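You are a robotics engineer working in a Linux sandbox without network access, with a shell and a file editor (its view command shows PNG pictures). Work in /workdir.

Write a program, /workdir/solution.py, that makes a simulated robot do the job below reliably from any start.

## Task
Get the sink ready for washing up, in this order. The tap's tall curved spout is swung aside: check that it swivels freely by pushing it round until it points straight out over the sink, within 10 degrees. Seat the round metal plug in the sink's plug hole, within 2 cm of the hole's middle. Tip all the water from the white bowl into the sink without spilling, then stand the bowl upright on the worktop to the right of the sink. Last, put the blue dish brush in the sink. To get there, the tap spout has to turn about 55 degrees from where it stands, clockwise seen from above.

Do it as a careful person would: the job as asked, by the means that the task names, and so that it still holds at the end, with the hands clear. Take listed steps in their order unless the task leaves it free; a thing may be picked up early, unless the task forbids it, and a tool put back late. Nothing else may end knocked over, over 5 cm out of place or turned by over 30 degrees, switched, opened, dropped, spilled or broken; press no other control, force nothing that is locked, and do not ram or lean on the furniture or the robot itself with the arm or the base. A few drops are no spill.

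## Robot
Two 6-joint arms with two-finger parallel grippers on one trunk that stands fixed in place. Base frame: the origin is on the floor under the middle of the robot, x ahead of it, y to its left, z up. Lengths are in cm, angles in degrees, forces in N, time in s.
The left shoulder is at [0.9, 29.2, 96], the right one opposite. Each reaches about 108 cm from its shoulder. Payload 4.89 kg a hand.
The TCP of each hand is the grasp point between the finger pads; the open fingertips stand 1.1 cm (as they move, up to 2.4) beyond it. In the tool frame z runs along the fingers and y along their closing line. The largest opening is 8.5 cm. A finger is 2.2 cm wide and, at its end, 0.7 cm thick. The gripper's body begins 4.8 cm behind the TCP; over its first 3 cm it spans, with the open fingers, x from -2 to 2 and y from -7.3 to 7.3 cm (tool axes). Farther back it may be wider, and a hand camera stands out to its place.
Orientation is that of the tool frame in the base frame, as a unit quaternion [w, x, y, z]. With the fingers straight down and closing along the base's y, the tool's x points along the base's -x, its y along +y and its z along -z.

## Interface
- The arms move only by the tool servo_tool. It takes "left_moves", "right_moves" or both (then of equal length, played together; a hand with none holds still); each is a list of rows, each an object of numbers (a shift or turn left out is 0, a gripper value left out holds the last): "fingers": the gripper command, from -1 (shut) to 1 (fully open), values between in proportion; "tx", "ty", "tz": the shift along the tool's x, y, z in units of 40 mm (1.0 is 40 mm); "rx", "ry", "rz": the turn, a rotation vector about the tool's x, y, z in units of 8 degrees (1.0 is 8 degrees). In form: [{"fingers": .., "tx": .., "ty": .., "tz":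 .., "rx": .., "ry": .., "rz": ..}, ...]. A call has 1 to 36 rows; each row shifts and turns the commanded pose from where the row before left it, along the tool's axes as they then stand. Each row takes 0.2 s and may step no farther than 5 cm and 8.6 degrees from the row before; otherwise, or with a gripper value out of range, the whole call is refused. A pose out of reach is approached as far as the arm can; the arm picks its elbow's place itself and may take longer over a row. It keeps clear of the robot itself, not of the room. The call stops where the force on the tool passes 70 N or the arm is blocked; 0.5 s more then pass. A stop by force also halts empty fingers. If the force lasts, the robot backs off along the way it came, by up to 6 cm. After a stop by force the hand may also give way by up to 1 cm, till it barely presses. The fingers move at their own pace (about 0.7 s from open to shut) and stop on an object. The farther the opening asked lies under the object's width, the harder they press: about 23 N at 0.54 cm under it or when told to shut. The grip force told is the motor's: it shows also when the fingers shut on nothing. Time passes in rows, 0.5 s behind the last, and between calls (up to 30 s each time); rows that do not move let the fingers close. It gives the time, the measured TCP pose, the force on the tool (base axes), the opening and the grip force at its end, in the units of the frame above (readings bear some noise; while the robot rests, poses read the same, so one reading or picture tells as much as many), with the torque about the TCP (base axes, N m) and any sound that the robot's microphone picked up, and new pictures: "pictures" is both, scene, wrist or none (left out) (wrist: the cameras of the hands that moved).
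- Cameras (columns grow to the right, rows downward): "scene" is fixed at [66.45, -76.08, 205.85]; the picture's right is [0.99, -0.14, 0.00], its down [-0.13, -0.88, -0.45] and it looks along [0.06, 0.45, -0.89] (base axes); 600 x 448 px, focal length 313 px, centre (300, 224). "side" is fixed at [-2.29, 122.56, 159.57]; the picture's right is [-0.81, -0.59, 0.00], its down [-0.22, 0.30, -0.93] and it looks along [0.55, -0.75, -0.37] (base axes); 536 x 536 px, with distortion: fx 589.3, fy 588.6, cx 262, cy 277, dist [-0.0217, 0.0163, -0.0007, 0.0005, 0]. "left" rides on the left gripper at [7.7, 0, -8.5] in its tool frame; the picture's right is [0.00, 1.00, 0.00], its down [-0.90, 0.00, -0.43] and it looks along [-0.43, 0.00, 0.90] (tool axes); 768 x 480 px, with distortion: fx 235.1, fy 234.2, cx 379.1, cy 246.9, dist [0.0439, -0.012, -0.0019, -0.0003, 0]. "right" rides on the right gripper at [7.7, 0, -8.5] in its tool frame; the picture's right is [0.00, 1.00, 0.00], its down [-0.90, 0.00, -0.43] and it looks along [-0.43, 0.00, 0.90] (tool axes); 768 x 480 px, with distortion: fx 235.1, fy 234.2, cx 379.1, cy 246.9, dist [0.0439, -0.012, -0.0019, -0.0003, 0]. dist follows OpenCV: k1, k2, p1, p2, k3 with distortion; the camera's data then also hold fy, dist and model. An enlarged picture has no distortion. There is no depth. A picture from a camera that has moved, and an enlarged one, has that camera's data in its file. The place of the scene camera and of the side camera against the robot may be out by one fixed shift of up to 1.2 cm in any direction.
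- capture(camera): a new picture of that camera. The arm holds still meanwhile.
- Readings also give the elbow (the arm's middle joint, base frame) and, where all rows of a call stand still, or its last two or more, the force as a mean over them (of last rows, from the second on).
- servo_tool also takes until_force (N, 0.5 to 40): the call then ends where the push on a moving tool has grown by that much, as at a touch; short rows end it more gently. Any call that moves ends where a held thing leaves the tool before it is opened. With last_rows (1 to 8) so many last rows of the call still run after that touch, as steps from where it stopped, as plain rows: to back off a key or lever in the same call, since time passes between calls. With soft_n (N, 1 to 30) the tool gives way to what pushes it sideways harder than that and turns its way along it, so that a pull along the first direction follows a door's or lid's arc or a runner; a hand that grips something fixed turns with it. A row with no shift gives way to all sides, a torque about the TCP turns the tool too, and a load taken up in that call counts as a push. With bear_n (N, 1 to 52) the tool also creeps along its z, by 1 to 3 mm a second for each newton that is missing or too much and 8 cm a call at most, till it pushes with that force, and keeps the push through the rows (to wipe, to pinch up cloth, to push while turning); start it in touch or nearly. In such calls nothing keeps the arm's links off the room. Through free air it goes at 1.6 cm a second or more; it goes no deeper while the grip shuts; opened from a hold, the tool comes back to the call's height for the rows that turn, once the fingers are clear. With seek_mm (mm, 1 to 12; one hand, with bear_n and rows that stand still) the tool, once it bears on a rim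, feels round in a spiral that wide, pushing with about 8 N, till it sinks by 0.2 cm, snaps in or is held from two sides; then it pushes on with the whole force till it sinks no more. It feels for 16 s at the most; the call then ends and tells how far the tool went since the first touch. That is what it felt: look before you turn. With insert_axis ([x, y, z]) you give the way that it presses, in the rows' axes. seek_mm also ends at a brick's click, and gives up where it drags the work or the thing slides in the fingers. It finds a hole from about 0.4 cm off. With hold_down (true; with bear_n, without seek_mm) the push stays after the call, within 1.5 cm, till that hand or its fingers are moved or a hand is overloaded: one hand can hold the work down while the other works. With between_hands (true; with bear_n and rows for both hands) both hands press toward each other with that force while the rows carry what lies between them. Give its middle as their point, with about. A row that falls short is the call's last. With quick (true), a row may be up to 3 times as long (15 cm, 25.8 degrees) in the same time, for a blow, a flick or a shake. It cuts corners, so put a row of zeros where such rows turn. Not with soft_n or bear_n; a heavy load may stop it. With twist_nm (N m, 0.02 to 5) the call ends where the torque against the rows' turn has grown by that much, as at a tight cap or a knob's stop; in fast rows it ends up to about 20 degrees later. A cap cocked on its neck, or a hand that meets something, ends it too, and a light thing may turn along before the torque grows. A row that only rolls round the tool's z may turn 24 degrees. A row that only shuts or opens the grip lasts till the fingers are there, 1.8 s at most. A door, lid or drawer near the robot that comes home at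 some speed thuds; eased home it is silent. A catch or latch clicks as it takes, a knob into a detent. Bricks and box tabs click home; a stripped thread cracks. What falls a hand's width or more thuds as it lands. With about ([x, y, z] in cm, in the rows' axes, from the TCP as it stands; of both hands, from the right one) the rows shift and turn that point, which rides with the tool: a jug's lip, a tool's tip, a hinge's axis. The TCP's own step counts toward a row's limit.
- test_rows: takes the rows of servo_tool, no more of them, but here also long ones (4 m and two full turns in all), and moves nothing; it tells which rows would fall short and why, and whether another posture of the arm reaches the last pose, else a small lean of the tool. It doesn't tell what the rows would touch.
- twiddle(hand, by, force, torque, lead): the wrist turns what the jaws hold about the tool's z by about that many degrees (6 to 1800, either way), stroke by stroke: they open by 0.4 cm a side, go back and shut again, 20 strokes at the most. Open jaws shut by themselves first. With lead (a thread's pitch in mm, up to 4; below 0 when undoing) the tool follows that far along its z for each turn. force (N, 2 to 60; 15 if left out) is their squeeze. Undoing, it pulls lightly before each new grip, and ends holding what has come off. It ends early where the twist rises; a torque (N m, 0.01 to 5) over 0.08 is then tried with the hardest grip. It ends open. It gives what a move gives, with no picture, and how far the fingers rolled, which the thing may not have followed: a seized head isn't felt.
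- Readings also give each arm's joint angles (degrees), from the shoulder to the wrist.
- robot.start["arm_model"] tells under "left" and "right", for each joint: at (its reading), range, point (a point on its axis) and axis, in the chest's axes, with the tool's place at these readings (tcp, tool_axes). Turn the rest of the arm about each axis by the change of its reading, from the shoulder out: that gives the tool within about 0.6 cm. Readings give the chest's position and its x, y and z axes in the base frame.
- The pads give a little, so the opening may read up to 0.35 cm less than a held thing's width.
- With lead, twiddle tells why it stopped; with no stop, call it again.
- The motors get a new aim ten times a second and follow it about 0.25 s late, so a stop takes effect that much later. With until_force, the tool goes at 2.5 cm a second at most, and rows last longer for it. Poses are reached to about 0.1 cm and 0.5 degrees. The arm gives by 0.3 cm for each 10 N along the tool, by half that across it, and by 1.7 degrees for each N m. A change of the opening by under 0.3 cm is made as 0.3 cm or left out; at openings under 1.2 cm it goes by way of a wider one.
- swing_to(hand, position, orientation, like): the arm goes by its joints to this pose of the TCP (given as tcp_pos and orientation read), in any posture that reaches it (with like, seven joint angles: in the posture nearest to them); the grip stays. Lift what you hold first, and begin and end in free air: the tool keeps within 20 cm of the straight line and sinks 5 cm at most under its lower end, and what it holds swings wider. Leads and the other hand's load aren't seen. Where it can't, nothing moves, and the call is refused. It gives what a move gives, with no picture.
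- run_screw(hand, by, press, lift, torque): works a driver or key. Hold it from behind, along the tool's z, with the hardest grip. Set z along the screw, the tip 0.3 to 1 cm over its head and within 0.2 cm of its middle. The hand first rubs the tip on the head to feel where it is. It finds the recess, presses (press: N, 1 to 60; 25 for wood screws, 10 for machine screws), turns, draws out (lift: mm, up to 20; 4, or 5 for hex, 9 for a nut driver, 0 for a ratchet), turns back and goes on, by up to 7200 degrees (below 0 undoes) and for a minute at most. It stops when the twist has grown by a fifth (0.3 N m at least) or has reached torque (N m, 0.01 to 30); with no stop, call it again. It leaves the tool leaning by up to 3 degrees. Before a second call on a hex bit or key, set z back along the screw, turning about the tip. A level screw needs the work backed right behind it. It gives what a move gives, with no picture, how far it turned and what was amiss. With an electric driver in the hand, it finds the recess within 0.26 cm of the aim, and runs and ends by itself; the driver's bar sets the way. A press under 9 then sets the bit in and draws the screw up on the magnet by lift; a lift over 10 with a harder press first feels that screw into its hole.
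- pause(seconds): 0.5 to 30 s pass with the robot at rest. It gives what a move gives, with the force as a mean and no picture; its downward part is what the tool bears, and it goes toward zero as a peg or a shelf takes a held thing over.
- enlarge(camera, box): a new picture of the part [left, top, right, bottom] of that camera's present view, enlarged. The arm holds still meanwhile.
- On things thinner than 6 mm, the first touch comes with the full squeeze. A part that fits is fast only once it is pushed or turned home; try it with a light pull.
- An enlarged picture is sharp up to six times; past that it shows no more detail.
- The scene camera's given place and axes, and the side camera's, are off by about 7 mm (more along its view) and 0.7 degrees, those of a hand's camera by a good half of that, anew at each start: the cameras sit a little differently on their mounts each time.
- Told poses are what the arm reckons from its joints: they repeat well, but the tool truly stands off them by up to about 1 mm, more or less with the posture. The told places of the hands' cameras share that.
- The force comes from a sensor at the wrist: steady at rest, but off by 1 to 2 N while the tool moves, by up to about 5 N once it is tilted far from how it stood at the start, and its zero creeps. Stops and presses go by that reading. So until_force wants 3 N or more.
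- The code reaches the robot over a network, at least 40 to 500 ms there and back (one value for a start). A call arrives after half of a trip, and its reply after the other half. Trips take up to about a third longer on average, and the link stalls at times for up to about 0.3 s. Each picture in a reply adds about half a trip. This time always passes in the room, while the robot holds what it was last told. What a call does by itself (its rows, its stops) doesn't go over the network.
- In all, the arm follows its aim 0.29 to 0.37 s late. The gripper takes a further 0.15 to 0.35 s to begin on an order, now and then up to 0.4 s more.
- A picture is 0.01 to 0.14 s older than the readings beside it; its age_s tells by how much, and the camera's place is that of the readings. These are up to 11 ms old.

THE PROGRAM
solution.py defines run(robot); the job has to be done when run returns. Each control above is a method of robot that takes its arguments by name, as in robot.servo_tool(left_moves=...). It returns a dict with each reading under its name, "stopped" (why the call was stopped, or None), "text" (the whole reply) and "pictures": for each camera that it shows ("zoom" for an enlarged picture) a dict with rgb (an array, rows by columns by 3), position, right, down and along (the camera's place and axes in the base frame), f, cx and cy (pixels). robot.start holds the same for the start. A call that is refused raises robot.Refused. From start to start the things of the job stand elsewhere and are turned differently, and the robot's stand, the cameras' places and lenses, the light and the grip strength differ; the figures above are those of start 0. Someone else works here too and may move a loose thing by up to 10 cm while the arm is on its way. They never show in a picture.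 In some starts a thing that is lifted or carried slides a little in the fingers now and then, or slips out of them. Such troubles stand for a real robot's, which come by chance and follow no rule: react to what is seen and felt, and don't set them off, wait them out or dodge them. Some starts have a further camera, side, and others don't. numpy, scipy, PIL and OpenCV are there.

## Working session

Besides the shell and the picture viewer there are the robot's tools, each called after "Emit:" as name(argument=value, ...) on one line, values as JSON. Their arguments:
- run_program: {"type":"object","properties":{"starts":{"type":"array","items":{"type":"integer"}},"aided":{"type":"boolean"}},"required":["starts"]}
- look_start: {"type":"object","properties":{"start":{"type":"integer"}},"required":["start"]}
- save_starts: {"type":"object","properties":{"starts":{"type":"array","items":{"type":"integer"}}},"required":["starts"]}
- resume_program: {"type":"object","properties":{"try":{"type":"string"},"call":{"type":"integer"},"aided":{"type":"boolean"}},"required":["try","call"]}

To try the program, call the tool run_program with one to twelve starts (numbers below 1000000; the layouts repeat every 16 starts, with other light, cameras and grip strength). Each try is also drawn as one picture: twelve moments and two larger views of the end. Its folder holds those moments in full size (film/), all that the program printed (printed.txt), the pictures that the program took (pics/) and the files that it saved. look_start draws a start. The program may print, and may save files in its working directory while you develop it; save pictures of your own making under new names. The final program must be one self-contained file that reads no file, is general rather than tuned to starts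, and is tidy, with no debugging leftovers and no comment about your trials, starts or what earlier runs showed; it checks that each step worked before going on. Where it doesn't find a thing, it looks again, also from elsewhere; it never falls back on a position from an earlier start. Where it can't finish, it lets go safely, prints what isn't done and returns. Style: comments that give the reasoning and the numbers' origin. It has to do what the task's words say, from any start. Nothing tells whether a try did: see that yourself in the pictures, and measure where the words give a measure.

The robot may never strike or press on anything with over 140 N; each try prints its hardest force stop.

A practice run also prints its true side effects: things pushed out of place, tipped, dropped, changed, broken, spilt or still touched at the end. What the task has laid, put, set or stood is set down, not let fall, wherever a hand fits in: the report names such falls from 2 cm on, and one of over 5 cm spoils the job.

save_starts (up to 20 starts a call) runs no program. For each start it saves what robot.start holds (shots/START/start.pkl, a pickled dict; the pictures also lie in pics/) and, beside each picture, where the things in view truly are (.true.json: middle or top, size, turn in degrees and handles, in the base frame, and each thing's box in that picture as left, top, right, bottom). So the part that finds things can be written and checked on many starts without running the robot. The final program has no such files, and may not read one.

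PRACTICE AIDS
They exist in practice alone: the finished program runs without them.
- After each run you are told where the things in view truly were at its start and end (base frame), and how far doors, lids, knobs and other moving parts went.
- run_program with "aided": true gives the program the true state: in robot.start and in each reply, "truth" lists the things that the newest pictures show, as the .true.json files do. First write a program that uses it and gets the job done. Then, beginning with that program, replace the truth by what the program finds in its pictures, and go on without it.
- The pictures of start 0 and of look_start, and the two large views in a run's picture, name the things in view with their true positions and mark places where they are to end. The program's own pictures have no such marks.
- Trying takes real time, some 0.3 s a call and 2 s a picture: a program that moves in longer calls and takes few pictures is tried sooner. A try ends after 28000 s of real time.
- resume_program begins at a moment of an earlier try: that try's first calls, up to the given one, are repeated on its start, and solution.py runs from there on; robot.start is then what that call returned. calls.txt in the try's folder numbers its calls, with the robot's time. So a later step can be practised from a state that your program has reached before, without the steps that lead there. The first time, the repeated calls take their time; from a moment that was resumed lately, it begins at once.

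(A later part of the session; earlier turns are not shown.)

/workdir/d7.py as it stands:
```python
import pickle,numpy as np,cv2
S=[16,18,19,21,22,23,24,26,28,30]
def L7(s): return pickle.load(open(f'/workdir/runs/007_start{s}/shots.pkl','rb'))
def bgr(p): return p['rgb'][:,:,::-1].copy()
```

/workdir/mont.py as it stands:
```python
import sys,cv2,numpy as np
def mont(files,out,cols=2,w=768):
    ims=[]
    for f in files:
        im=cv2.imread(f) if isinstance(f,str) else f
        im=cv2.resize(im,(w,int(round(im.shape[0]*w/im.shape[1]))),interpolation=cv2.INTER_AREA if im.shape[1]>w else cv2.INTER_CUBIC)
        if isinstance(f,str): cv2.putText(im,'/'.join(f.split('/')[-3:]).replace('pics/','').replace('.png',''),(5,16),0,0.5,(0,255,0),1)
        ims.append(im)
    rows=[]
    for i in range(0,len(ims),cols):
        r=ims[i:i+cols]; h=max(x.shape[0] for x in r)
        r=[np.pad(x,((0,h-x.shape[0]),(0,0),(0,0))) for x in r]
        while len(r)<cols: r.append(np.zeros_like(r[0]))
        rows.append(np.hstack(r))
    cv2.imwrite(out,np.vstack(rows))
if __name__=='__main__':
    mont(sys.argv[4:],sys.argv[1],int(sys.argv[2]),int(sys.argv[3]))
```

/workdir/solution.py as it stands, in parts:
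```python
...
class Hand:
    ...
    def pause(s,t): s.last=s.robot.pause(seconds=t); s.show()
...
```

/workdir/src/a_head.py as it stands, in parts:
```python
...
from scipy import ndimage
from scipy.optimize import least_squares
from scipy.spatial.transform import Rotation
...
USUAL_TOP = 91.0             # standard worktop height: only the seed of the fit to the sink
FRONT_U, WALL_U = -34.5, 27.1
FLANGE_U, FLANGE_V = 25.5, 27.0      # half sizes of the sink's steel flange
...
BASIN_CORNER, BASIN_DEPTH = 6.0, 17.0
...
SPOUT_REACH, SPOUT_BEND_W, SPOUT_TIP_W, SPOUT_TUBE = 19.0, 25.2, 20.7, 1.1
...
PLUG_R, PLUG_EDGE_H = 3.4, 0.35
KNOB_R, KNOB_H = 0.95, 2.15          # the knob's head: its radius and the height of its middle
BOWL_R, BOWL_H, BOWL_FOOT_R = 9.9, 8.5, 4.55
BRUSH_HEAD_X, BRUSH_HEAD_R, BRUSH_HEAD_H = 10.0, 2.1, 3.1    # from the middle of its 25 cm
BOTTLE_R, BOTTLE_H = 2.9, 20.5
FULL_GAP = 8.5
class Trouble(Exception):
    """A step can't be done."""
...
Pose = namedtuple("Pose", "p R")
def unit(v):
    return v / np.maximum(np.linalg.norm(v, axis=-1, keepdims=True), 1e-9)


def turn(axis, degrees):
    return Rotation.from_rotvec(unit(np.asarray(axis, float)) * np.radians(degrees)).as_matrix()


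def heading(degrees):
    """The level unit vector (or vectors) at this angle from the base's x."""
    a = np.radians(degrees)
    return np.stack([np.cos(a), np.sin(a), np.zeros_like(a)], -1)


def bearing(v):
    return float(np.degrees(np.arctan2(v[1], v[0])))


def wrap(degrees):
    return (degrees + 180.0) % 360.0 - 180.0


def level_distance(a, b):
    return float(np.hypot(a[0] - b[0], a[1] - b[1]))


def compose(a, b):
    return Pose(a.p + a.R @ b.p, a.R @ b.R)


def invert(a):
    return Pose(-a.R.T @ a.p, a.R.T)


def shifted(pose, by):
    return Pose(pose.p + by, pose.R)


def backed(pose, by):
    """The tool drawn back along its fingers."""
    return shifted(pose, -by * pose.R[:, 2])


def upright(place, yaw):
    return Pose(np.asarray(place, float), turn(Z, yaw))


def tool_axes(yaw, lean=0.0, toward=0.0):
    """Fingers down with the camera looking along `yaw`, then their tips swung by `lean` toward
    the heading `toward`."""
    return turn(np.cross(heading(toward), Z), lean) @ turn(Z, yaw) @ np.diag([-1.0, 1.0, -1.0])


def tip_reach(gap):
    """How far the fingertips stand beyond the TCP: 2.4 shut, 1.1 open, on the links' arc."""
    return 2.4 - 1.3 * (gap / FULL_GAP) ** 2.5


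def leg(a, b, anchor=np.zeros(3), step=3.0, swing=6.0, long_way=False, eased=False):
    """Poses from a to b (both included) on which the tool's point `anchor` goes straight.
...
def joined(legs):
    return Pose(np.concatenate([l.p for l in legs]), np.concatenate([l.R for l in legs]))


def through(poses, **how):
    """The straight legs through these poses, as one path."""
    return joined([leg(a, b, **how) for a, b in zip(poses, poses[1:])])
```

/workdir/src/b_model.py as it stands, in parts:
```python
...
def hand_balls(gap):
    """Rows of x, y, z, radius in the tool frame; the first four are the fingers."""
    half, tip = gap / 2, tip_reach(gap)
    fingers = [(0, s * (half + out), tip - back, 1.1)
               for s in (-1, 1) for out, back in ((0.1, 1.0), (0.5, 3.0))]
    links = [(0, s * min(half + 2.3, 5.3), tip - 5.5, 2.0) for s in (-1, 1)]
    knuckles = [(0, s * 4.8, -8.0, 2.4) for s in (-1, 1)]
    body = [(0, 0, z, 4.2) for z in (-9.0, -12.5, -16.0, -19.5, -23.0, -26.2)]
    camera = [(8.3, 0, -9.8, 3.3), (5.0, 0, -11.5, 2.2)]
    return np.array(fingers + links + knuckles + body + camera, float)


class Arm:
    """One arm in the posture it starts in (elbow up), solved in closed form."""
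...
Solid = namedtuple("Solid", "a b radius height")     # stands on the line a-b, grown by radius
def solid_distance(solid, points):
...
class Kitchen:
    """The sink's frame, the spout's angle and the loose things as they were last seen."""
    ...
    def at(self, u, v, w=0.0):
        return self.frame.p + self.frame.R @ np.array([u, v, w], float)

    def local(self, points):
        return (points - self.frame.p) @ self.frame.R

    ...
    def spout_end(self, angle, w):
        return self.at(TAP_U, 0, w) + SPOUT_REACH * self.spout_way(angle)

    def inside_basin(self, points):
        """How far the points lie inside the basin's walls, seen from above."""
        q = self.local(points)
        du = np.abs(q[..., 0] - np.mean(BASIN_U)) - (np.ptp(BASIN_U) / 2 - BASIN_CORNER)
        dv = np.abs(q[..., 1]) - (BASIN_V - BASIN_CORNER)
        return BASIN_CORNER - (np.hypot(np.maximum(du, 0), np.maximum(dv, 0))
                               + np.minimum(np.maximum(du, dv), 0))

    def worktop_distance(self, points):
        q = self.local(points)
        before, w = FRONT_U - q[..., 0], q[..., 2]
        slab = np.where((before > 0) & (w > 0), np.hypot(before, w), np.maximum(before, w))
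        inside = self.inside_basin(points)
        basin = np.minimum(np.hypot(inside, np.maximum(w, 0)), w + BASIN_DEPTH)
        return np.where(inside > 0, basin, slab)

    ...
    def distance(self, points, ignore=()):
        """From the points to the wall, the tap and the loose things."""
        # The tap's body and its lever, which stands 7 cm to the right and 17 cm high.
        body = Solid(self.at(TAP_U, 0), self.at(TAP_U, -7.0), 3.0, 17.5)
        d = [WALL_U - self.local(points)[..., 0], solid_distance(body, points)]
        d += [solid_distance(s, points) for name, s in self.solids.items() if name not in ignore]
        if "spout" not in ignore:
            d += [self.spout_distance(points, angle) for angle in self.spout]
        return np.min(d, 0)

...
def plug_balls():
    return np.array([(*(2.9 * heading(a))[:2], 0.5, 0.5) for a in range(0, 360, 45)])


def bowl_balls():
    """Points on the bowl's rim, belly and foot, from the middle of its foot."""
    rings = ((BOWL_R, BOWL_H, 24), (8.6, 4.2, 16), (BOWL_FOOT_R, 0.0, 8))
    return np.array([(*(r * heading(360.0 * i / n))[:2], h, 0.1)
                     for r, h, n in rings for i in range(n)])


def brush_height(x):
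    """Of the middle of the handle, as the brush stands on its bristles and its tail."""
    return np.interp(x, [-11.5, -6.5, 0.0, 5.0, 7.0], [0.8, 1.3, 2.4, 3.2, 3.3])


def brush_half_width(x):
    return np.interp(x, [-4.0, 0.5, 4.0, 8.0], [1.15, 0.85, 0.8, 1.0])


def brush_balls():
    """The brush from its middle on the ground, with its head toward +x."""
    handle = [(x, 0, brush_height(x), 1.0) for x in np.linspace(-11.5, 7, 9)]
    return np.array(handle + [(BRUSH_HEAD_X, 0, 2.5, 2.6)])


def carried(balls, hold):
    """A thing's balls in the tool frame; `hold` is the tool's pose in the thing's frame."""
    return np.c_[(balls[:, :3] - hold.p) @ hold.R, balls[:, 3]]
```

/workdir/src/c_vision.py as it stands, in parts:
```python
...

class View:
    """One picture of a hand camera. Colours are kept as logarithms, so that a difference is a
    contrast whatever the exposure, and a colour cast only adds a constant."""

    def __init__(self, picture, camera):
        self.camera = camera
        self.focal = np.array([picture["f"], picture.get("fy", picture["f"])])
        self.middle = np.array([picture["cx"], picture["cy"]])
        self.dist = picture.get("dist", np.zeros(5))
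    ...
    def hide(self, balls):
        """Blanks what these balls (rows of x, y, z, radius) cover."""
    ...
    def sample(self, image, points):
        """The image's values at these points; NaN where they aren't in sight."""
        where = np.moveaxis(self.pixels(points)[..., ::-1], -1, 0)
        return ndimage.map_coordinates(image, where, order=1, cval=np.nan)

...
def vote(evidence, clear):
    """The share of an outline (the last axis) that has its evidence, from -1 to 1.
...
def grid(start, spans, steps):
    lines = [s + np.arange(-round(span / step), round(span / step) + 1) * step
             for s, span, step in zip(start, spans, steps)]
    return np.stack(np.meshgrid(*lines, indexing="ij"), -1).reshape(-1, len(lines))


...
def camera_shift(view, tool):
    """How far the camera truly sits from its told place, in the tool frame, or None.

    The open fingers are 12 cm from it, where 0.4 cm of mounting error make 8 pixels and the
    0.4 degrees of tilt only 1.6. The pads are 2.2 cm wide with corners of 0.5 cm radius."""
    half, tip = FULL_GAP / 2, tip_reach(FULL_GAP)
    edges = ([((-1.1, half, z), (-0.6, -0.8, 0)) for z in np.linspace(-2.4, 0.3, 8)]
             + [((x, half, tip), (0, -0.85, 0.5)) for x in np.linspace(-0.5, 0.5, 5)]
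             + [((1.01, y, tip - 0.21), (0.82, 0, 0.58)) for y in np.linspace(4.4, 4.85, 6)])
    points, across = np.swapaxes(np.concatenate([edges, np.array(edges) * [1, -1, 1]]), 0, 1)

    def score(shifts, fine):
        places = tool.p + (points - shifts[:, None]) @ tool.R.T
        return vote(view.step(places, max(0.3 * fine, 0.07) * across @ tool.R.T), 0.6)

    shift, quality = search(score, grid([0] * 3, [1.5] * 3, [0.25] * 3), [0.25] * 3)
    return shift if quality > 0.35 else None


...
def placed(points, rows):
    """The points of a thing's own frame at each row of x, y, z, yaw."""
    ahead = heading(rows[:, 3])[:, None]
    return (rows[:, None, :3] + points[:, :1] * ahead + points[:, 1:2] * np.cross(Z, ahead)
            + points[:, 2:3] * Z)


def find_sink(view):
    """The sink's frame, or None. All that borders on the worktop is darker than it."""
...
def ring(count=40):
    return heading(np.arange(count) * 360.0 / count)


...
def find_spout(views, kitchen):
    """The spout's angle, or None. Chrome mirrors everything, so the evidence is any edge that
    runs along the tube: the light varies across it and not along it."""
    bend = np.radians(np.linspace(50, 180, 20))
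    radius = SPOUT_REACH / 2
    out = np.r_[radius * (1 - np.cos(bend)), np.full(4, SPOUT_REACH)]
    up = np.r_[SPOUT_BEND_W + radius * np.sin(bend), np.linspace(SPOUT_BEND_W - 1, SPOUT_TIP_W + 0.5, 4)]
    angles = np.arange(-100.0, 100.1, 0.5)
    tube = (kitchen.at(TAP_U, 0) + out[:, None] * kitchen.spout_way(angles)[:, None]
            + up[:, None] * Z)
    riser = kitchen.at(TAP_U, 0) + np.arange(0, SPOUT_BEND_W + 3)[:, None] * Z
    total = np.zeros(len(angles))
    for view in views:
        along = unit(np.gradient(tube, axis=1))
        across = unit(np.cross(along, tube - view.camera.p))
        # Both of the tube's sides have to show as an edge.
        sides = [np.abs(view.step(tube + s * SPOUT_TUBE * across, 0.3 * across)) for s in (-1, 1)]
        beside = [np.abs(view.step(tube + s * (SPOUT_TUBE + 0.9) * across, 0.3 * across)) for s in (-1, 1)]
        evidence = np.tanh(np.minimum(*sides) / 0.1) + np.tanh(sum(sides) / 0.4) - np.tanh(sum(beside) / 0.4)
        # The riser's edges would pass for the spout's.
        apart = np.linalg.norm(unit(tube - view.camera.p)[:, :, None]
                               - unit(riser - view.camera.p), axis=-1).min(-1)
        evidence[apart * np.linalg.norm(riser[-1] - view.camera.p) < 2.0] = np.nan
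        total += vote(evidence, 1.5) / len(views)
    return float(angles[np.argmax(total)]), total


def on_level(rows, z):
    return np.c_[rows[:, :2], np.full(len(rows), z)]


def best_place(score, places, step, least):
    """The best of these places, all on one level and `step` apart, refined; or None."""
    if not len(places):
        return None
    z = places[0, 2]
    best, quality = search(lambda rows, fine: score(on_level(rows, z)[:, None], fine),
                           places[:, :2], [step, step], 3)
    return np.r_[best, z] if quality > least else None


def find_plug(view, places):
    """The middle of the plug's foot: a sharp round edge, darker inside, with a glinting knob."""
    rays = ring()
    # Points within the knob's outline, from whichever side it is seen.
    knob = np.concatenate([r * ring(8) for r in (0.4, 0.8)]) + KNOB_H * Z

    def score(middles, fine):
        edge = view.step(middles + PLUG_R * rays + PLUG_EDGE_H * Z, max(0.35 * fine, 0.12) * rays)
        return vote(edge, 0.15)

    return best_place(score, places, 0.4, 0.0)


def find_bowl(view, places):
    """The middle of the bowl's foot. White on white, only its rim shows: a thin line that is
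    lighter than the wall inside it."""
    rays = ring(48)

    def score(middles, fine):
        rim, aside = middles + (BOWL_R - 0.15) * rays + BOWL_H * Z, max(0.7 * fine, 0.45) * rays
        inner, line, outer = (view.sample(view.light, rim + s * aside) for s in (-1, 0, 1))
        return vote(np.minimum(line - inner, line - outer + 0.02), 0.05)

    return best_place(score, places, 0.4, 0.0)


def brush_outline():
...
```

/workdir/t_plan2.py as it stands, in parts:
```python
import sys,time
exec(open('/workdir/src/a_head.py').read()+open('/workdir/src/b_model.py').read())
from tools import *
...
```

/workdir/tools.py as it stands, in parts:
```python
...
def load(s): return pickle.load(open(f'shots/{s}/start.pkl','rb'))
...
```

View /workdir/my/a.png

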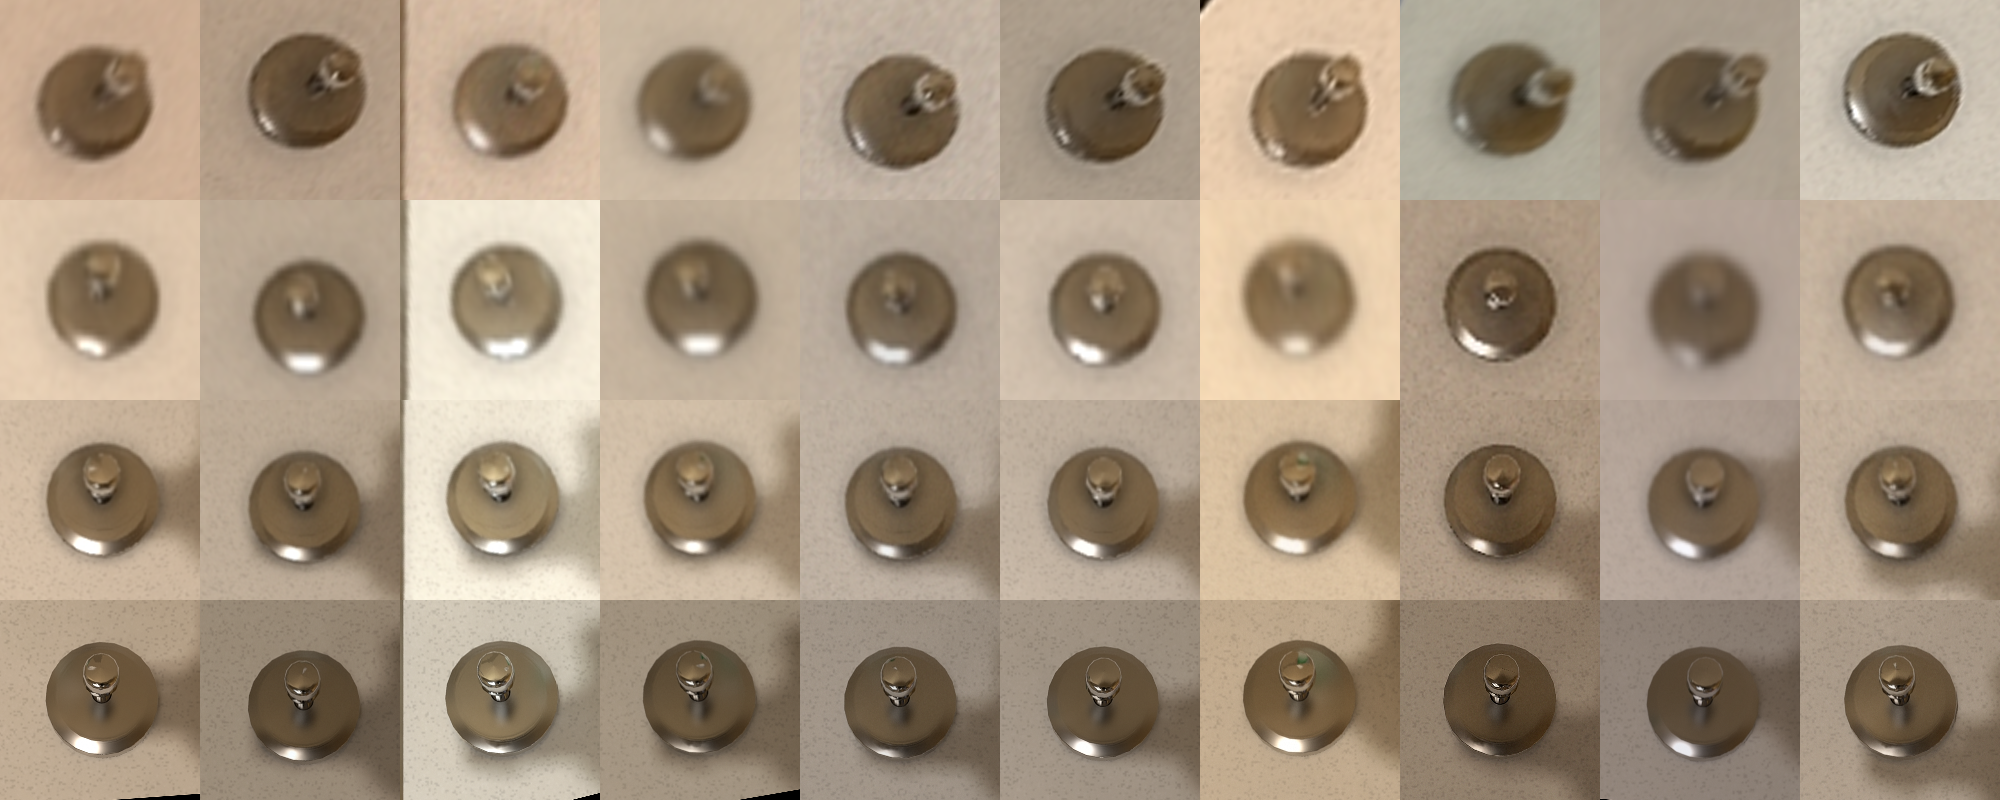

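```bash
cd /workdir && python3 - <<'E'
from d7 import *
from tools import load
m=load(0)['arm_model']['left']; print(m['range'], m['at'])
for s in S:
    d=L7(s)
    for n in ('plug','dish brush','washing-up bowl'):
        c=np.array([t['centre'] for k,p in d.items() if k!='truth' for t in p['truth'] if t['name']==n]+[d['truth'][n]['centre']])
        if np.ptp(c,0).max()>0.2: print(s,n,c)
E
cat runs/006_start1/printed.txt | cut -c1-260 | tail -48; ls runs/006_start1/pics | grep png | tr '\n' ' '
```

```text
[[-170.0, 170.0], [-95.0, 112.0], [0.0, 0.0], [2.0, 164.0], [-66.0, 273.0], [-170.0, 170.0], [-175.0, 175.0]] [21.72, -12.83, 0.0, 81.11, 68.27, 90.01, 21.65]
   TRUTH {'centre': [89.2, 63.8, 97.7], 'yaw': 111.0, 'tilt': 1, 'foot_top_z': [93.2, 102.2]}
t=74.7 left [76.3  43.45 98.72] e=[ 0.    0.03 -0.  ] [0.  0.1 0.1] F=[-0.4, 0.8, -12.9] T=[0.71, 0.03, 0.0] gap=1.89 gf=27.9 ["left joints allow a turn about the tool's z of: [140.0, -200.0]"]
t=75.9 left [76.29 43.45 98.71] e=[-0.01  0.03 -0.01] [0.  0.1 0.1] F=[-0.42, 0.87, -12.91] T=[0.74, 0.02, 0.01] gap=1.89 gf=29.1 
   TRUTH {'centre': [76.3, 35.2, 97.6], 'yaw': 7.0, 'tilt': 1, 'foot_top_z': [93.1, 102.1]}
t=79.2 left [ 76.31  43.82 101.47] e=[0.01 0.03 0.06] [ 0.1  0.1 -0.2] F=[-1.1, 0.7, -12.8] T=[0.78, -0.1, 0.04] gap=1.89 gf=28.5 ["left joints allow a turn about the tool's z of: [150.0, -190.0]"]
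t=81.9 left [ 76.32  43.81 101.49] e=[0.02 0.02 0.08] [ 0.1  0.1 -0.2] F=[-1.09, 0.45, -12.86] T=[0.82, -0.11, 0.06] gap=1.89 gf=27.9 
   TRUTH {'centre': [76.3, 35.9, 98.9], 'yaw': 6.0, 'tilt': 12, 'foot_top_z': [92.6, 105.3]}
t=85.2 left [ 76.25  43.61 104.17] e=[-0.05  0.01  0.06] [ 0.1  0.1 -0. ] F=[-0.1, 1.0, -12.7] T=[0.75, -0.02, 0.02] gap=1.89 gf=28.6 ["left joints allow a turn about the tool's z of: [150.0, -190.0]"]
t=87.9 left [ 76.27  43.61 104.14] e=[-0.03  0.01  0.03] [ 0.1  0.1 -0. ] F=[-0.61, 0.69, -12.69] T=[0.79, -0.09, 0.02] gap=1.89 gf=28.2 
   TRUTH {'centre': [76.2, 36.2, 100.3], 'yaw': 6.0, 'tilt': 21, 'foot_top_z': [92.3, 108.2]}
t=90.8 left [ 76.3   42.86 106.85] e=[0.   0.02 0.13] [-0.2  0.   0.2] F=[0.3, 0.5, -11.6] T=[0.75, 0.05, -0.01] gap=1.89 gf=29.2 ["left joints allow a turn about the tool's z of: [160.0, -190.0]"]
t=93.5 left [ 76.3   42.85 106.87] e=[0.   0.01 0.15] [-0.3  0.   0.2] F=[-0.52, 0.39, -10.55] T=[0.64, -0.08, 0.02] gap=1.89 gf=28.5 
   TRUTH {'centre': [76.3, 36.2, 101.8], 'yaw': 6.0, 'tilt': 31, 'foot_top_z': [92.5, 111.1]}
t=96.8 left [ 76.3   41.57 109.2 ] e=[0.   0.03 0.04] [-0.3  0.  -0.2] F=[0.1, 0.3, -8.1] T=[0.51, 0.09, 0.01] gap=1.84 gf=28.1 ["left joints allow a turn about the tool's z of: [160.0, -180.0]"]
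t=99.5 left [ 76.22  41.5  109.26] e=[-0.08 -0.04  0.1 ] [-0.4  0.1 -0.2] F=[-0.1, -0.29, -7.96] T=[0.52, -0.02, 0.0] gap=1.84 gf=28.3 
   TRUTH {'centre': [76.2, 35.9, 103.1], 'yaw': 5.0, 'tilt': 41, 'foot_top_z': [92.8, 113.5]}
t=102.5 left [ 76.24  39.7  111.32] e=[-0.06 -0.03 -0.  ] [-0.4  0.1 -0.2] F=[0.4, -0.8, -7.1] T=[0.45, 0.04, 0.02] gap=1.84 gf=28.1 ["left joints allow a turn about the tool's z of: [170.0, -180.0]"]
t=105.2 left [ 76.27  39.73 111.34] e=[-0.03 -0.    0.02] [ 0.2  0.1 -0.2] F=[0.44, -0.7, -6.72] T=[0.41, 0.06, 0.02] gap=1.84 gf=28.4 
   TRUTH {'centre': [76.2, 35.3, 104.3], 'yaw': 4.0, 'tilt': 51, 'foot_top_z': [93.1, 115.5]}
t=109.3 left [ 76.23  37.57 113.11] e=[-0.07  0.09 -0.02] [-0.  -0.2 -0.2] F=[0.5, -1.8, -5.7] T=[0.41, 0.09, 0.05] gap=1.84 gf=28.3 ["left joints allow a turn about the tool's z of: [170.0, -170.0]"]
t=112.0 left [ 76.27  37.53 113.12] e=[-0.03  0.05 -0.01] [-0.  -0.2 -0.2] F=[0.24, -1.74, -5.63] T=[0.42, 0.02, 0.04] gap=1.84 gf=28.4 
   TRUTH {'centre': [76.2, 34.3, 105.4], 'yaw': 3.0, 'tilt': 61, 'foot_top_z': [93.8, 117.1]}
t=114.9 left [ 76.26  34.82 114.46] e=[-0.04 -0.03 -0.05] [-0.   0.  -0.1] F=[-0.1, -1.8, -6.1] T=[0.35, -0.01, 0.02] gap=1.84 gf=28.3 ["left joints allow a turn about the tool's z of: [180.0, -160.0]"]
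t=117.6 left [ 76.27  34.88 114.49] e=[-0.03  0.03 -0.02] [-0.   0.  -0.1] F=[0.27, -1.57, -6.06] T=[0.31, 0.06, 0.03] gap=1.84 gf=28.5 
   TRUTH {'centre': [76.2, 33.1, 106.4], 'yaw': 2.0, 'tilt': 71, 'foot_top_z': [94.7, 118.0]}
t=120.9 left [ 76.29  31.98 115.36] e=[-0.01  0.06 -0.05] [-0.2  0.2 -0.2] F=[0.1, -2.1, -6.3] T=[0.27, 0.02, 0.0] gap=1.84 gf=28.9 ["left joints allow a turn about the tool's z of: [190.0, -160.0]"]
t=123.6 left [ 76.28  31.97 115.35] e=[-0.02  0.05 -0.06] [-0.2  0.2 -0.2] F=[0.41, -2.12, -6.24] T=[0.3, 0.04, 0.04] gap=1.84 gf=28.0 
   TRUTH {'centre': [76.2, 31.6, 107.0], 'yaw': 1.0, 'tilt': 81, 'foot_top_z': [95.6, 118.5]}
t=126.5 left [ 76.26  28.77 115.77] e=[-0.04 -0.01 -0.  ] [-0.  -0.2 -0.2] F=[0.4, -4.0, -5.8] T=[0.28, 0.04, 0.06] gap=1.84 gf=28.5 ["left joints allow a turn about the tool's z of: [200.0, -150.0]"]
t=129.2 left [ 76.28  28.81 115.73] e=[-0.02  0.03 -0.04] [-0.  -0.1 -0.1] F=[0.57, -3.69, -6.03] T=[0.3, 0.03, 0.07] gap=1.81 gf=28.8 
   TRUTH {'centre': [76.3, 29.7, 107.4], 'yaw': 0.0, 'tilt': 90, 'foot_top_z': [96.5, 118.4]}
t=132.7 left [ 76.28  25.52 115.54] e=[-0.02 -0.   -0.04] [-0.1  0.1 -0.2] F=[0.4, -3.0, -6.3] T=[0.16, 0.06, 0.08] gap=1.76 gf=28.8 ["left joints allow a turn about the tool's z of: [210.0, -140.0]"]
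t=135.4 left [ 76.28  25.5  115.57] e=[-0.02 -0.02 -0.01] [-0.1  0.1 -0.2] F=[0.36, -3.17, -6.24] T=[0.18, 0.07, 0.1] gap=1.76 gf=28.8 
   TRUTH {'centre': [76.2, 27.7, 107.4], 'yaw': -1.0, 'tilt': 99, 'foot_top_z': [96.0, 118.8]}
t=138.4 left [ 76.2   22.34 115.02] e=[-0.1   0.09 -0.08] [-0.1 -0.3 -0.6] F=[0.8, -4.2, -5.9] T=[-0.01, 0.07, 0.12] gap=1.67 gf=30.8 ["left joints allow a turn about the tool's z of: [0.0, 0.0]"]
t=141.1 left [ 76.15  22.34 115.03] e=[-0.15  0.09 -0.07] [-0.1 -0.3 -0.6] F=[0.8, -4.04, -5.77] T=[-0.02, 0.08, 0.14] gap=1.67 gf=29.7 
   TRUTH {'centre': [76.2, 25.7, 107.2], 'yaw': -2.0, 'tilt': 107, 'foot_top_z': [95.5, 118.9]}
t=153.8 left [76.33 43.44 98.65] e=[ 0.03  0.02 -0.07] [ 0.2 -0.  -0.1] F=[-1.23, 1.7, -7.18] T=[0.13, -0.07, 0.06] gap=1.73 gf=29.0 
   TRUTH {'centre': [76.2, 35.0, 98.2], 'yaw': 6.0, 'tilt': 3, 'foot_top_z': [93.4, 102.9]}
t=164.9 left [81.1  61.71 98.67] e=[-0.07  0.01 -0.05] [-0.2  0.1 -0.3] F=[-0.5, -1.2, -4.5] T=[-0.02, 0.56, 0.05] gap=1.73 gf=29.1 ["left joints allow a turn about the tool's z of: [250.0, -90.0]"]
t=166.1 left [81.16 61.64 98.7 ] e=[-0.01 -0.06 -0.02] [-0.2  0.1 -0.3] F=[-0.33, -1.24, -4.4] T=[-0.05, 0.59, 0.04] gap=1.73 gf=28.7 
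STOP stopped in row 13 (left hand): the force on the tool changed by as much as was asked; the commanded pose now lies on the row's line, as far along as the tool got
t=169.4 left [81.16 61.68 95.93] e=[0. 0. 0.] [0. 0. 0.] F=[-0.1, -0.9, -0.9] T=[0.01, 0.41, 0.03] gap=1.73 gf=29.0 ["left joints allow a turn about the tool's z of: [250.0, -90.0]", "stopped in row 13 (left hand): the force on the tool changed by as much as w
t=170.8 left [81.23 61.68 95.93] e=[0.07 0.   0.  ] [0. 0. 0.] F=[-0.51, -1.05, 0.78] T=[0.09, 0.04, 0.03] gap=4.51 gf=0.1 ["left joints allow a turn about the tool's z of: [250.0, -90.0]"]
t=172.6 left [ 74.27  59.71 105.3 ] e=[ 0.07 -0.12 -0.01] [-0.2  0.2  0.4] F=[-0.8, -0.7, 0.9] T=[0.06, 0.04, 0.0] gap=4.51 gf=0.0 ["left joints allow a turn about the tool's z of: [250.0, -90.0]"]
   TRUTH {'centre': [89.5, 63.8, 95.2], 'yaw': 111.0, 'tilt': 0, 'foot_top_z': [91.0, 99.5]}
t=174.7 left [ 74.26  59.73 105.31] e=[ 0.06 -0.1   0.  ] [0.3 0.3 0.4] F=[-0.2, -0.68, 1.28] T=[0.04, 0.17, 0.03] gap=8.53 gf=0.2 ["left joints allow a turn about the tool's z of: [250.0, -90.0]"]
t=179.9 left [ 65.66  19.84 122.89] e=[ 0.36 -0.16 -0.11] [0.2 0.1 0.5] F=[-0.3, 0.2, -0.7] T=[-0.03, -0.05, 0.0] gap=8.53 gf=0.1 ["left joints allow a turn about the tool's z of: [180.0, -160.0]"]
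000_left.png 000_right.png 000_scene.png 000_side.png 008_right.png 011_scene.png 013_scene.png 016_scene.png 018_scene.png 020_scene.png 021_right.png 024_scene.png 036_scene.png 041_scene.png 042_left.png 046_side.png 047_left.png 051_side.png 055_side.png 056_left.png 060_side.png 064_side.png 065_left.png 069_side.png 072_side.png 073_left.png 077_side.png 081_side.png 082_left.png 086_side.png 089_side.png 090_left.png 095_scene.png 096_left.png 105_scene.png 108_left.png 
```

```bash
cd /workdir && python3 mont.py my/a.png 2 768 runs/006_start1/pics/042_left.png runs/006_start1/pics/096_left.png runs/006_start1/pics/065_left.png runs/006_start1/pics/108_left.png
```

```text
(no output)
```

View /workdir/my/a.png

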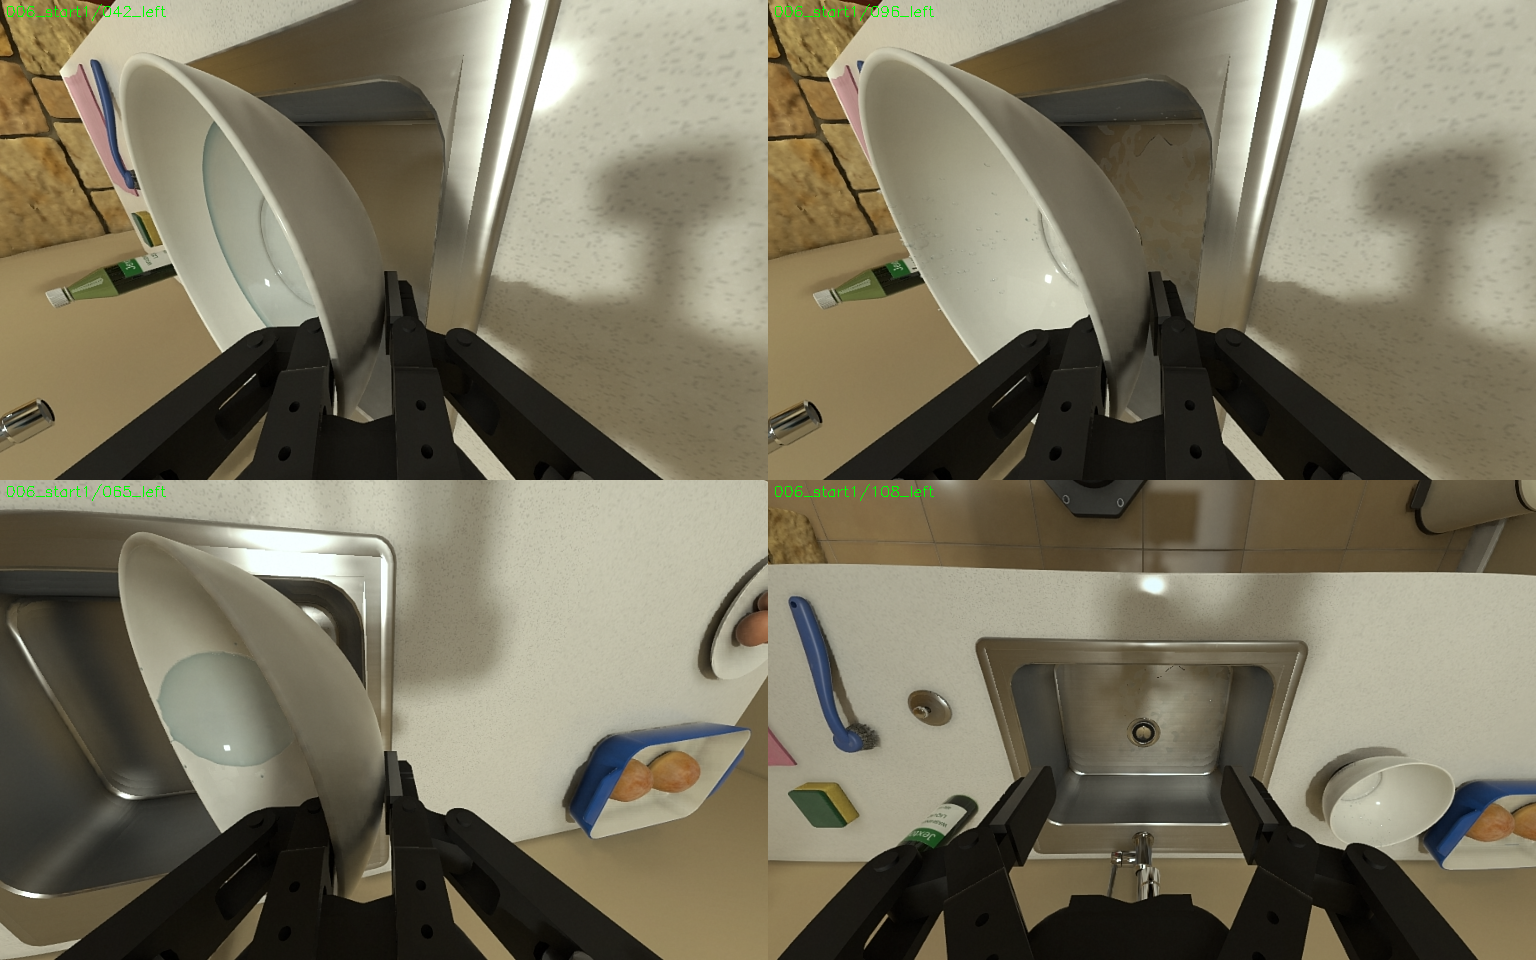

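```bash
cd /workdir && python3 - <<'E'
s=open('src/c_vision.py').read()
a=s.index('def on_level')
s=s[:a]+'''def on_level(rows, z):
    return np.c_[rows[:, :2], np.full(len(rows), z)]


def best_place(score, places, least, sized=False):
    """The best of these places, which lie on one level, as a frame; None below `least`.

    With `sized`, the thing's height is fitted too, by its size in the picture."""
    if not len(places):
        return None
    best, quality = search(lambda rows, fine: score(rows[:, None], fine), places,
                           [PLACE_STEP, PLACE_STEP, PLACE_STEP if sized else 0.0], 3)
    return upright(best, 0.0) if quality > least else None


def find_plug(view, places):
    """The plug on the worktop: a round edge, with the tone of steel inside it."""
    rays = ring()

    def score(middles, fine):
        middles = middles + PLUG_EDGE_H * Z
        edge = view.step(middles + PLUG_R * rays, max(0.35 * fine, 0.12) * rays)
        darker, warmer = (view.step(middles + 3.2 * rays[::2], rays[::2], image)
                          for image in (view.light, view.blue))
        # Against the worktop, steel is about 0.6 darker and 0.27 less blue.
        steel = np.minimum(0.45 - np.abs(darker - 0.65), 0.3 - np.abs(warmer - 0.3))
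        return np.minimum(vote(edge, 0.15), vote(steel, 0.05) + 0.4)

    return best_place(score, places, 0.55)


def find_sunk_plug(view, places):
    """The plug on the sink's floor, steel on steel."""
    rays = ring()

    def score(middles, fine):
        middles = middles + PLUG_EDGE_H * Z
        edge = np.abs(view.step(middles + PLUG_R * rays, max(0.3 * fine, 0.12) * rays))
        return vote(edge, 0.15)

    return best_place(score, places, 0.3)


def find_bowl(view, places):
    """White on white, only the bowl's rim shows: a thin line, lighter than the wall inside."""
    rays = ring(48)

    def score(middles, fine):
        rim, aside = middles + (BOWL_R - 0.1) * rays + BOWL_H * Z, max(0.8 * fine, 0.45) * rays
        inner, line, outer = (view.sample(view.light, rim + s * aside) for s in (-1, 0, 1))
        return vote(np.minimum(line - inner, line - outer + 0.02), 0.05)

    return best_place(score, places, 0.3, sized=True)


def water_share(view, bowl):
    """The share of the bowl's inside, as far as it is in sight, that has water's teal tint."""
    slope, around = np.radians(np.arange(8, 66, 3.0)), ring(48)
    wall = ((1.05 + 8.3 * np.cos(slope))[:, None, None] * around
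            + (8.8 - 8.3 * np.sin(slope))[:, None, None] * Z).reshape(-1, 3)
    bottom = np.concatenate([r * ring(int(8 * r)) for r in (1, 2, 3, 4)]) + 0.8 * Z
    points = np.concatenate([wall, bottom])
    eye = (view.camera.p - bowl.p) @ bowl.R
    crossing = points + (eye - points) * ((BOWL_H - points[:, 2:]) / (eye[2] - points[:, 2:]))
    points = points[np.hypot(crossing[:, 0], crossing[:, 1]) < BOWL_R - 1.2]
    places = bowl.p + points @ bowl.R.T
    teal = view.sample(view.green, places) + view.sample(view.blue, places) / 2
    teal = teal[np.isfinite(teal)]
    return teal


def brush_outline():
    """Points on the edge of the brush's blue, and the outward way at each, in its frame."""
    x = np.linspace(-11.5, 7.0, 12)
    spine = np.c_[x, 0 * x, brush_height(x)]
    head = np.array([BRUSH_HEAD_X, 0, BRUSH_HEAD_H])
    rays = heading(np.linspace(-135, 135, 16))
    points = [spine + s * brush_half_width(x)[:, None] * Y for s in (-1, 1)]
    outward = [np.tile(s * Y, (len(x), 1)) for s in (-1, 1)]
    return (np.concatenate(points + [head + BRUSH_HEAD_R * rays, [[-12.4, 0, 0.8]] * 3]),
            np.concatenate(outward + [rays, [-X] * 3]))


def find_brush(view, places):
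    """The brush's frame, with x toward its head, or None."""
    points, outward = brush_outline()
    blue = view.sample(view.blue, places + 2.2 * Z)
    if not np.isfinite(blue).any():
        return None
    places = places[blue > np.nanmedian(blue) + 0.3][::3]
    if not len(places):
        return None

    def score(rows, fine):
        width = max(1.0 * fine, 0.4) * outward
        return vote(view.sample(view.blue, placed(points - width, rows))
                    - view.sample(view.blue, placed(points + width, rows)), 0.4)

    yaws = np.arange(0, 360, 5.0)
    candidates = np.c_[np.repeat(places, len(yaws), 0), np.tile(yaws, len(places))]
    best, quality = search(score, candidates, [0.8, 0.8, 0.0, 5.0])
    return upright(best[:3], best[3]) if quality > 0.6 else None


def find_bottle(view, places):
    """The washing-up liquid: dark at the foot and over its label, and green above that."""
    def score(middles, fine):
        toward = unit((view.camera.p - middles) * [1, 1, 0])
        aside = np.cross(Z, toward)
        front = middles + BOTTLE_R * toward
        dark = [view.sample(view.light, front + toward)
                - view.sample(view.light, front + h * Z + s * aside)
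                for h in (0.6, 1.8, 12.0, 13.0) for s in (-1, 1)]
        green = [view.sample(view.green, middles + h * Z + s * aside)
                 - view.sample(view.green, front + toward)
                 for h in (16.0, 17.5) for s in (-1, 1)]
        return vote(np.hstack([np.hstack(dark) - 0.7, 3 * (np.hstack(green) - 0.12)]), 0.5)

    return best_place(score, places, 0.45)


def find_clutter(view, places):
    """Those places that aren't seen to be bare worktop, apart from what blue covers.

    Shadows and steel only make the white warmer; cloth, sponge and bottle shift its green."""
    green, blue = (view.sample(image, places) for image in (view.green, view.blue))
    coloured = np.abs(green - np.nanmedian(green)) > 0.13
    return places[np.isnan(green) | (coloured & (blue < np.nanmedian(blue) + 0.25))]
'''
s=s.replace('''    lines = [s + np.arange(-round(span / step), round(span / step) + 1) * step
             for s, span, step in zip(start, spans, steps)]
''','''    counts = [round(span / step) if step else 0 for span, step in zip(spans, steps)]
    lines = [s + np.arange(-n, n + 1) * step for s, n, step in zip(start, counts, steps)]
''')
s=s.replace("half, tip = FULL_GAP / 2, tip_reach(FULL_GAP)\n    edges","half, tip = FULL_GAP / 2 + 0.04, tip_reach(FULL_GAP)\n    edges")
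s=s.replace("    return float(angles[np.argmax(total)]), total\n","    return float(angles[np.argmax(total)]) if total.max() > 0.35 else None\n")
s=s.replace("class View:","PLACE_STEP = 0.4     # of the grid of places that is searched: the width of the bowl's rim\n\n\nclass View:",1)
open('src/c_vision.py','w').write(s)

s=open('src/b_model.py').read()
s=s.replace("camera = [(8.3, 0, -9.8, 3.3), (5.0, 0, -11.5, 2.2)]","camera = [(8.3, 0, -9.8, 3.3), (5.0, 0, -11.5, 2.2), (-5.0, 0, -10.5, 2.8)]")
s=s.replace("d += [solid_distance(s, points) for name, s in self.solids.items() if name not in ignore]","d += [solid_distance(solid, points) for name, solids in self.solids.items()\n              for solid in solids if name not in ignore]")
s=s.replace('''    def worktop_distance(self, points):''','''    def places(self, near=None, within=np.inf):
        """Grids of the places where a thing may stand: on the worktop, and in the basin."""
        uv = grid([(FRONT_U + WALL_U) / 2, 0, 0], [(WALL_U - FRONT_U) / 2, 100, 0],
                  [PLACE_STEP, PLACE_STEP, 0])
        places = self.frame.p + uv @ self.frame.R.T
        if near is not None:
            places = places[np.linalg.norm((places - near)[:, :2], axis=1) < within]
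        inside = self.inside_basin(places)
        return places[inside < 0], places[inside > 2] - BASIN_DEPTH * Z

    def floor_in_sight(self, eye, places):
        """Those places on the basin's floor that its rim doesn't hide."""
        crossing = places + (eye - places) * (self.top - places[:, 2:]) / (eye[2] - places[:, 2:])
        return places[(self.inside_basin(crossing) > 0) | (eye[2] < self.top)]

    def worktop_distance(self, points):''')
open('src/b_model.py','w').write(s)
E
cat > src/d_hand.py <<'E'
# --------------------------------------------------------------------------------------------
# Moving
# --------------------------------------------------------------------------------------------

ROOMY = 3.5      # slack beyond which more is of no use: the models are good to about 1.5 cm
TIGHT = 0.7      # slack under which a path isn't taken


class Upset(Exception):
    """A move met something, or lost what it carried; the step is to be taken up anew."""


class Hand:
    """One arm with its gripper and its camera."""

    def __init__(self, robot, name):
        self.robot, self.name = robot, name
        self.arm = Arm(robot.start, name)
        self.readings = robot.start
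        self.aim = self.pose()       # rows go on from the commanded pose, not the measured one
        self.home = self.aim
        self.shifts = []
        self.load = None             # balls round what it carries, in the tool frame

    def pose(self):
        w, x, y, z = self.readings[self.name + "_orientation"]
        return Pose(np.array(self.readings[self.name + "_tcp_pos"], float),
                    Rotation.from_quat([x, y, z, w]).as_matrix())

    def gap(self):
        return self.readings[self.name + "_finger_gap"]

    def send(self, rows, **how):
        """Plays the rows; tells whether they were cut short."""
        self.readings = self.robot.servo_tool(**{self.name + "_moves": rows}, **how)
        pose = self.pose()
        off = np.linalg.norm(pose.p - self.aim.p)
        askew = np.degrees(Rotation.from_matrix(pose.R @ self.aim.R.T).magnitude())
        short = bool(self.readings["stopped"]) or off > 1.5 or askew > 5.0
        if short or off > 0.3 or askew > 1.0:
            self.aim = pose
        return short

    def follow(self, path, touch=None):
        """Goes through the path's poses; tells whether it was stopped on the way."""
        for first in range(0, len(path.p), 36):
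            rows = []
            for pose in map(Pose, path.p[first:first + 36], path.R[first:first + 36]):
                step = compose(invert(self.aim), pose)
                spin = Rotation.from_matrix(step.R).as_rotvec(degrees=True)
                rows.append(dict(zip(("tx", "ty", "tz", "rx", "ry", "rz"),
                                     map(float, np.r_[step.p / 4.0, spin / 8.0]))))
                self.aim = pose
            if self.send(rows, **({"until_force": touch} if touch else {})):
                return True
        return False

    def move(self, path):
        """Through free air."""
        if self.follow(path):
            raise Upset(f"the {self.name} hand was stopped: {self.readings['stopped']}")

    def go(self, pose, step=3.0):
        self.move(leg(self.aim, pose, step=step, eased=True))

    def feel(self, pose, force, step):
        """Straight toward the pose, to the first touch; tells whether there was one.

        The stop takes 0.25 s and the arm gives 0.3 cm for 10 N, so rows of 0.2 cm (1 cm/s) add
        about 8 N to the force asked."""
        return self.follow(leg(self.aim, pose, step=step), force)

    def grip(self, gap):
        self.send([{"fingers": min(1.0, 2 * gap / FULL_GAP - 1)}])

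    def wait(self, seconds):
        self.readings = self.robot.pause(seconds=seconds)

    def look(self):
        picture = self.robot.capture(camera=self.name)["pictures"][self.name]
        told = Pose(np.array(picture["position"], float),
                    np.array([picture[key] for key in ("right", "down", "along")], float).T)
        view, tool = View(picture, told), self.pose()
        if self.gap() > FULL_GAP - 0.1 and len(self.shifts) < 7:
            shift = camera_shift(view, tool)
            self.shifts += [] if shift is None else [shift]
        if self.shifts:
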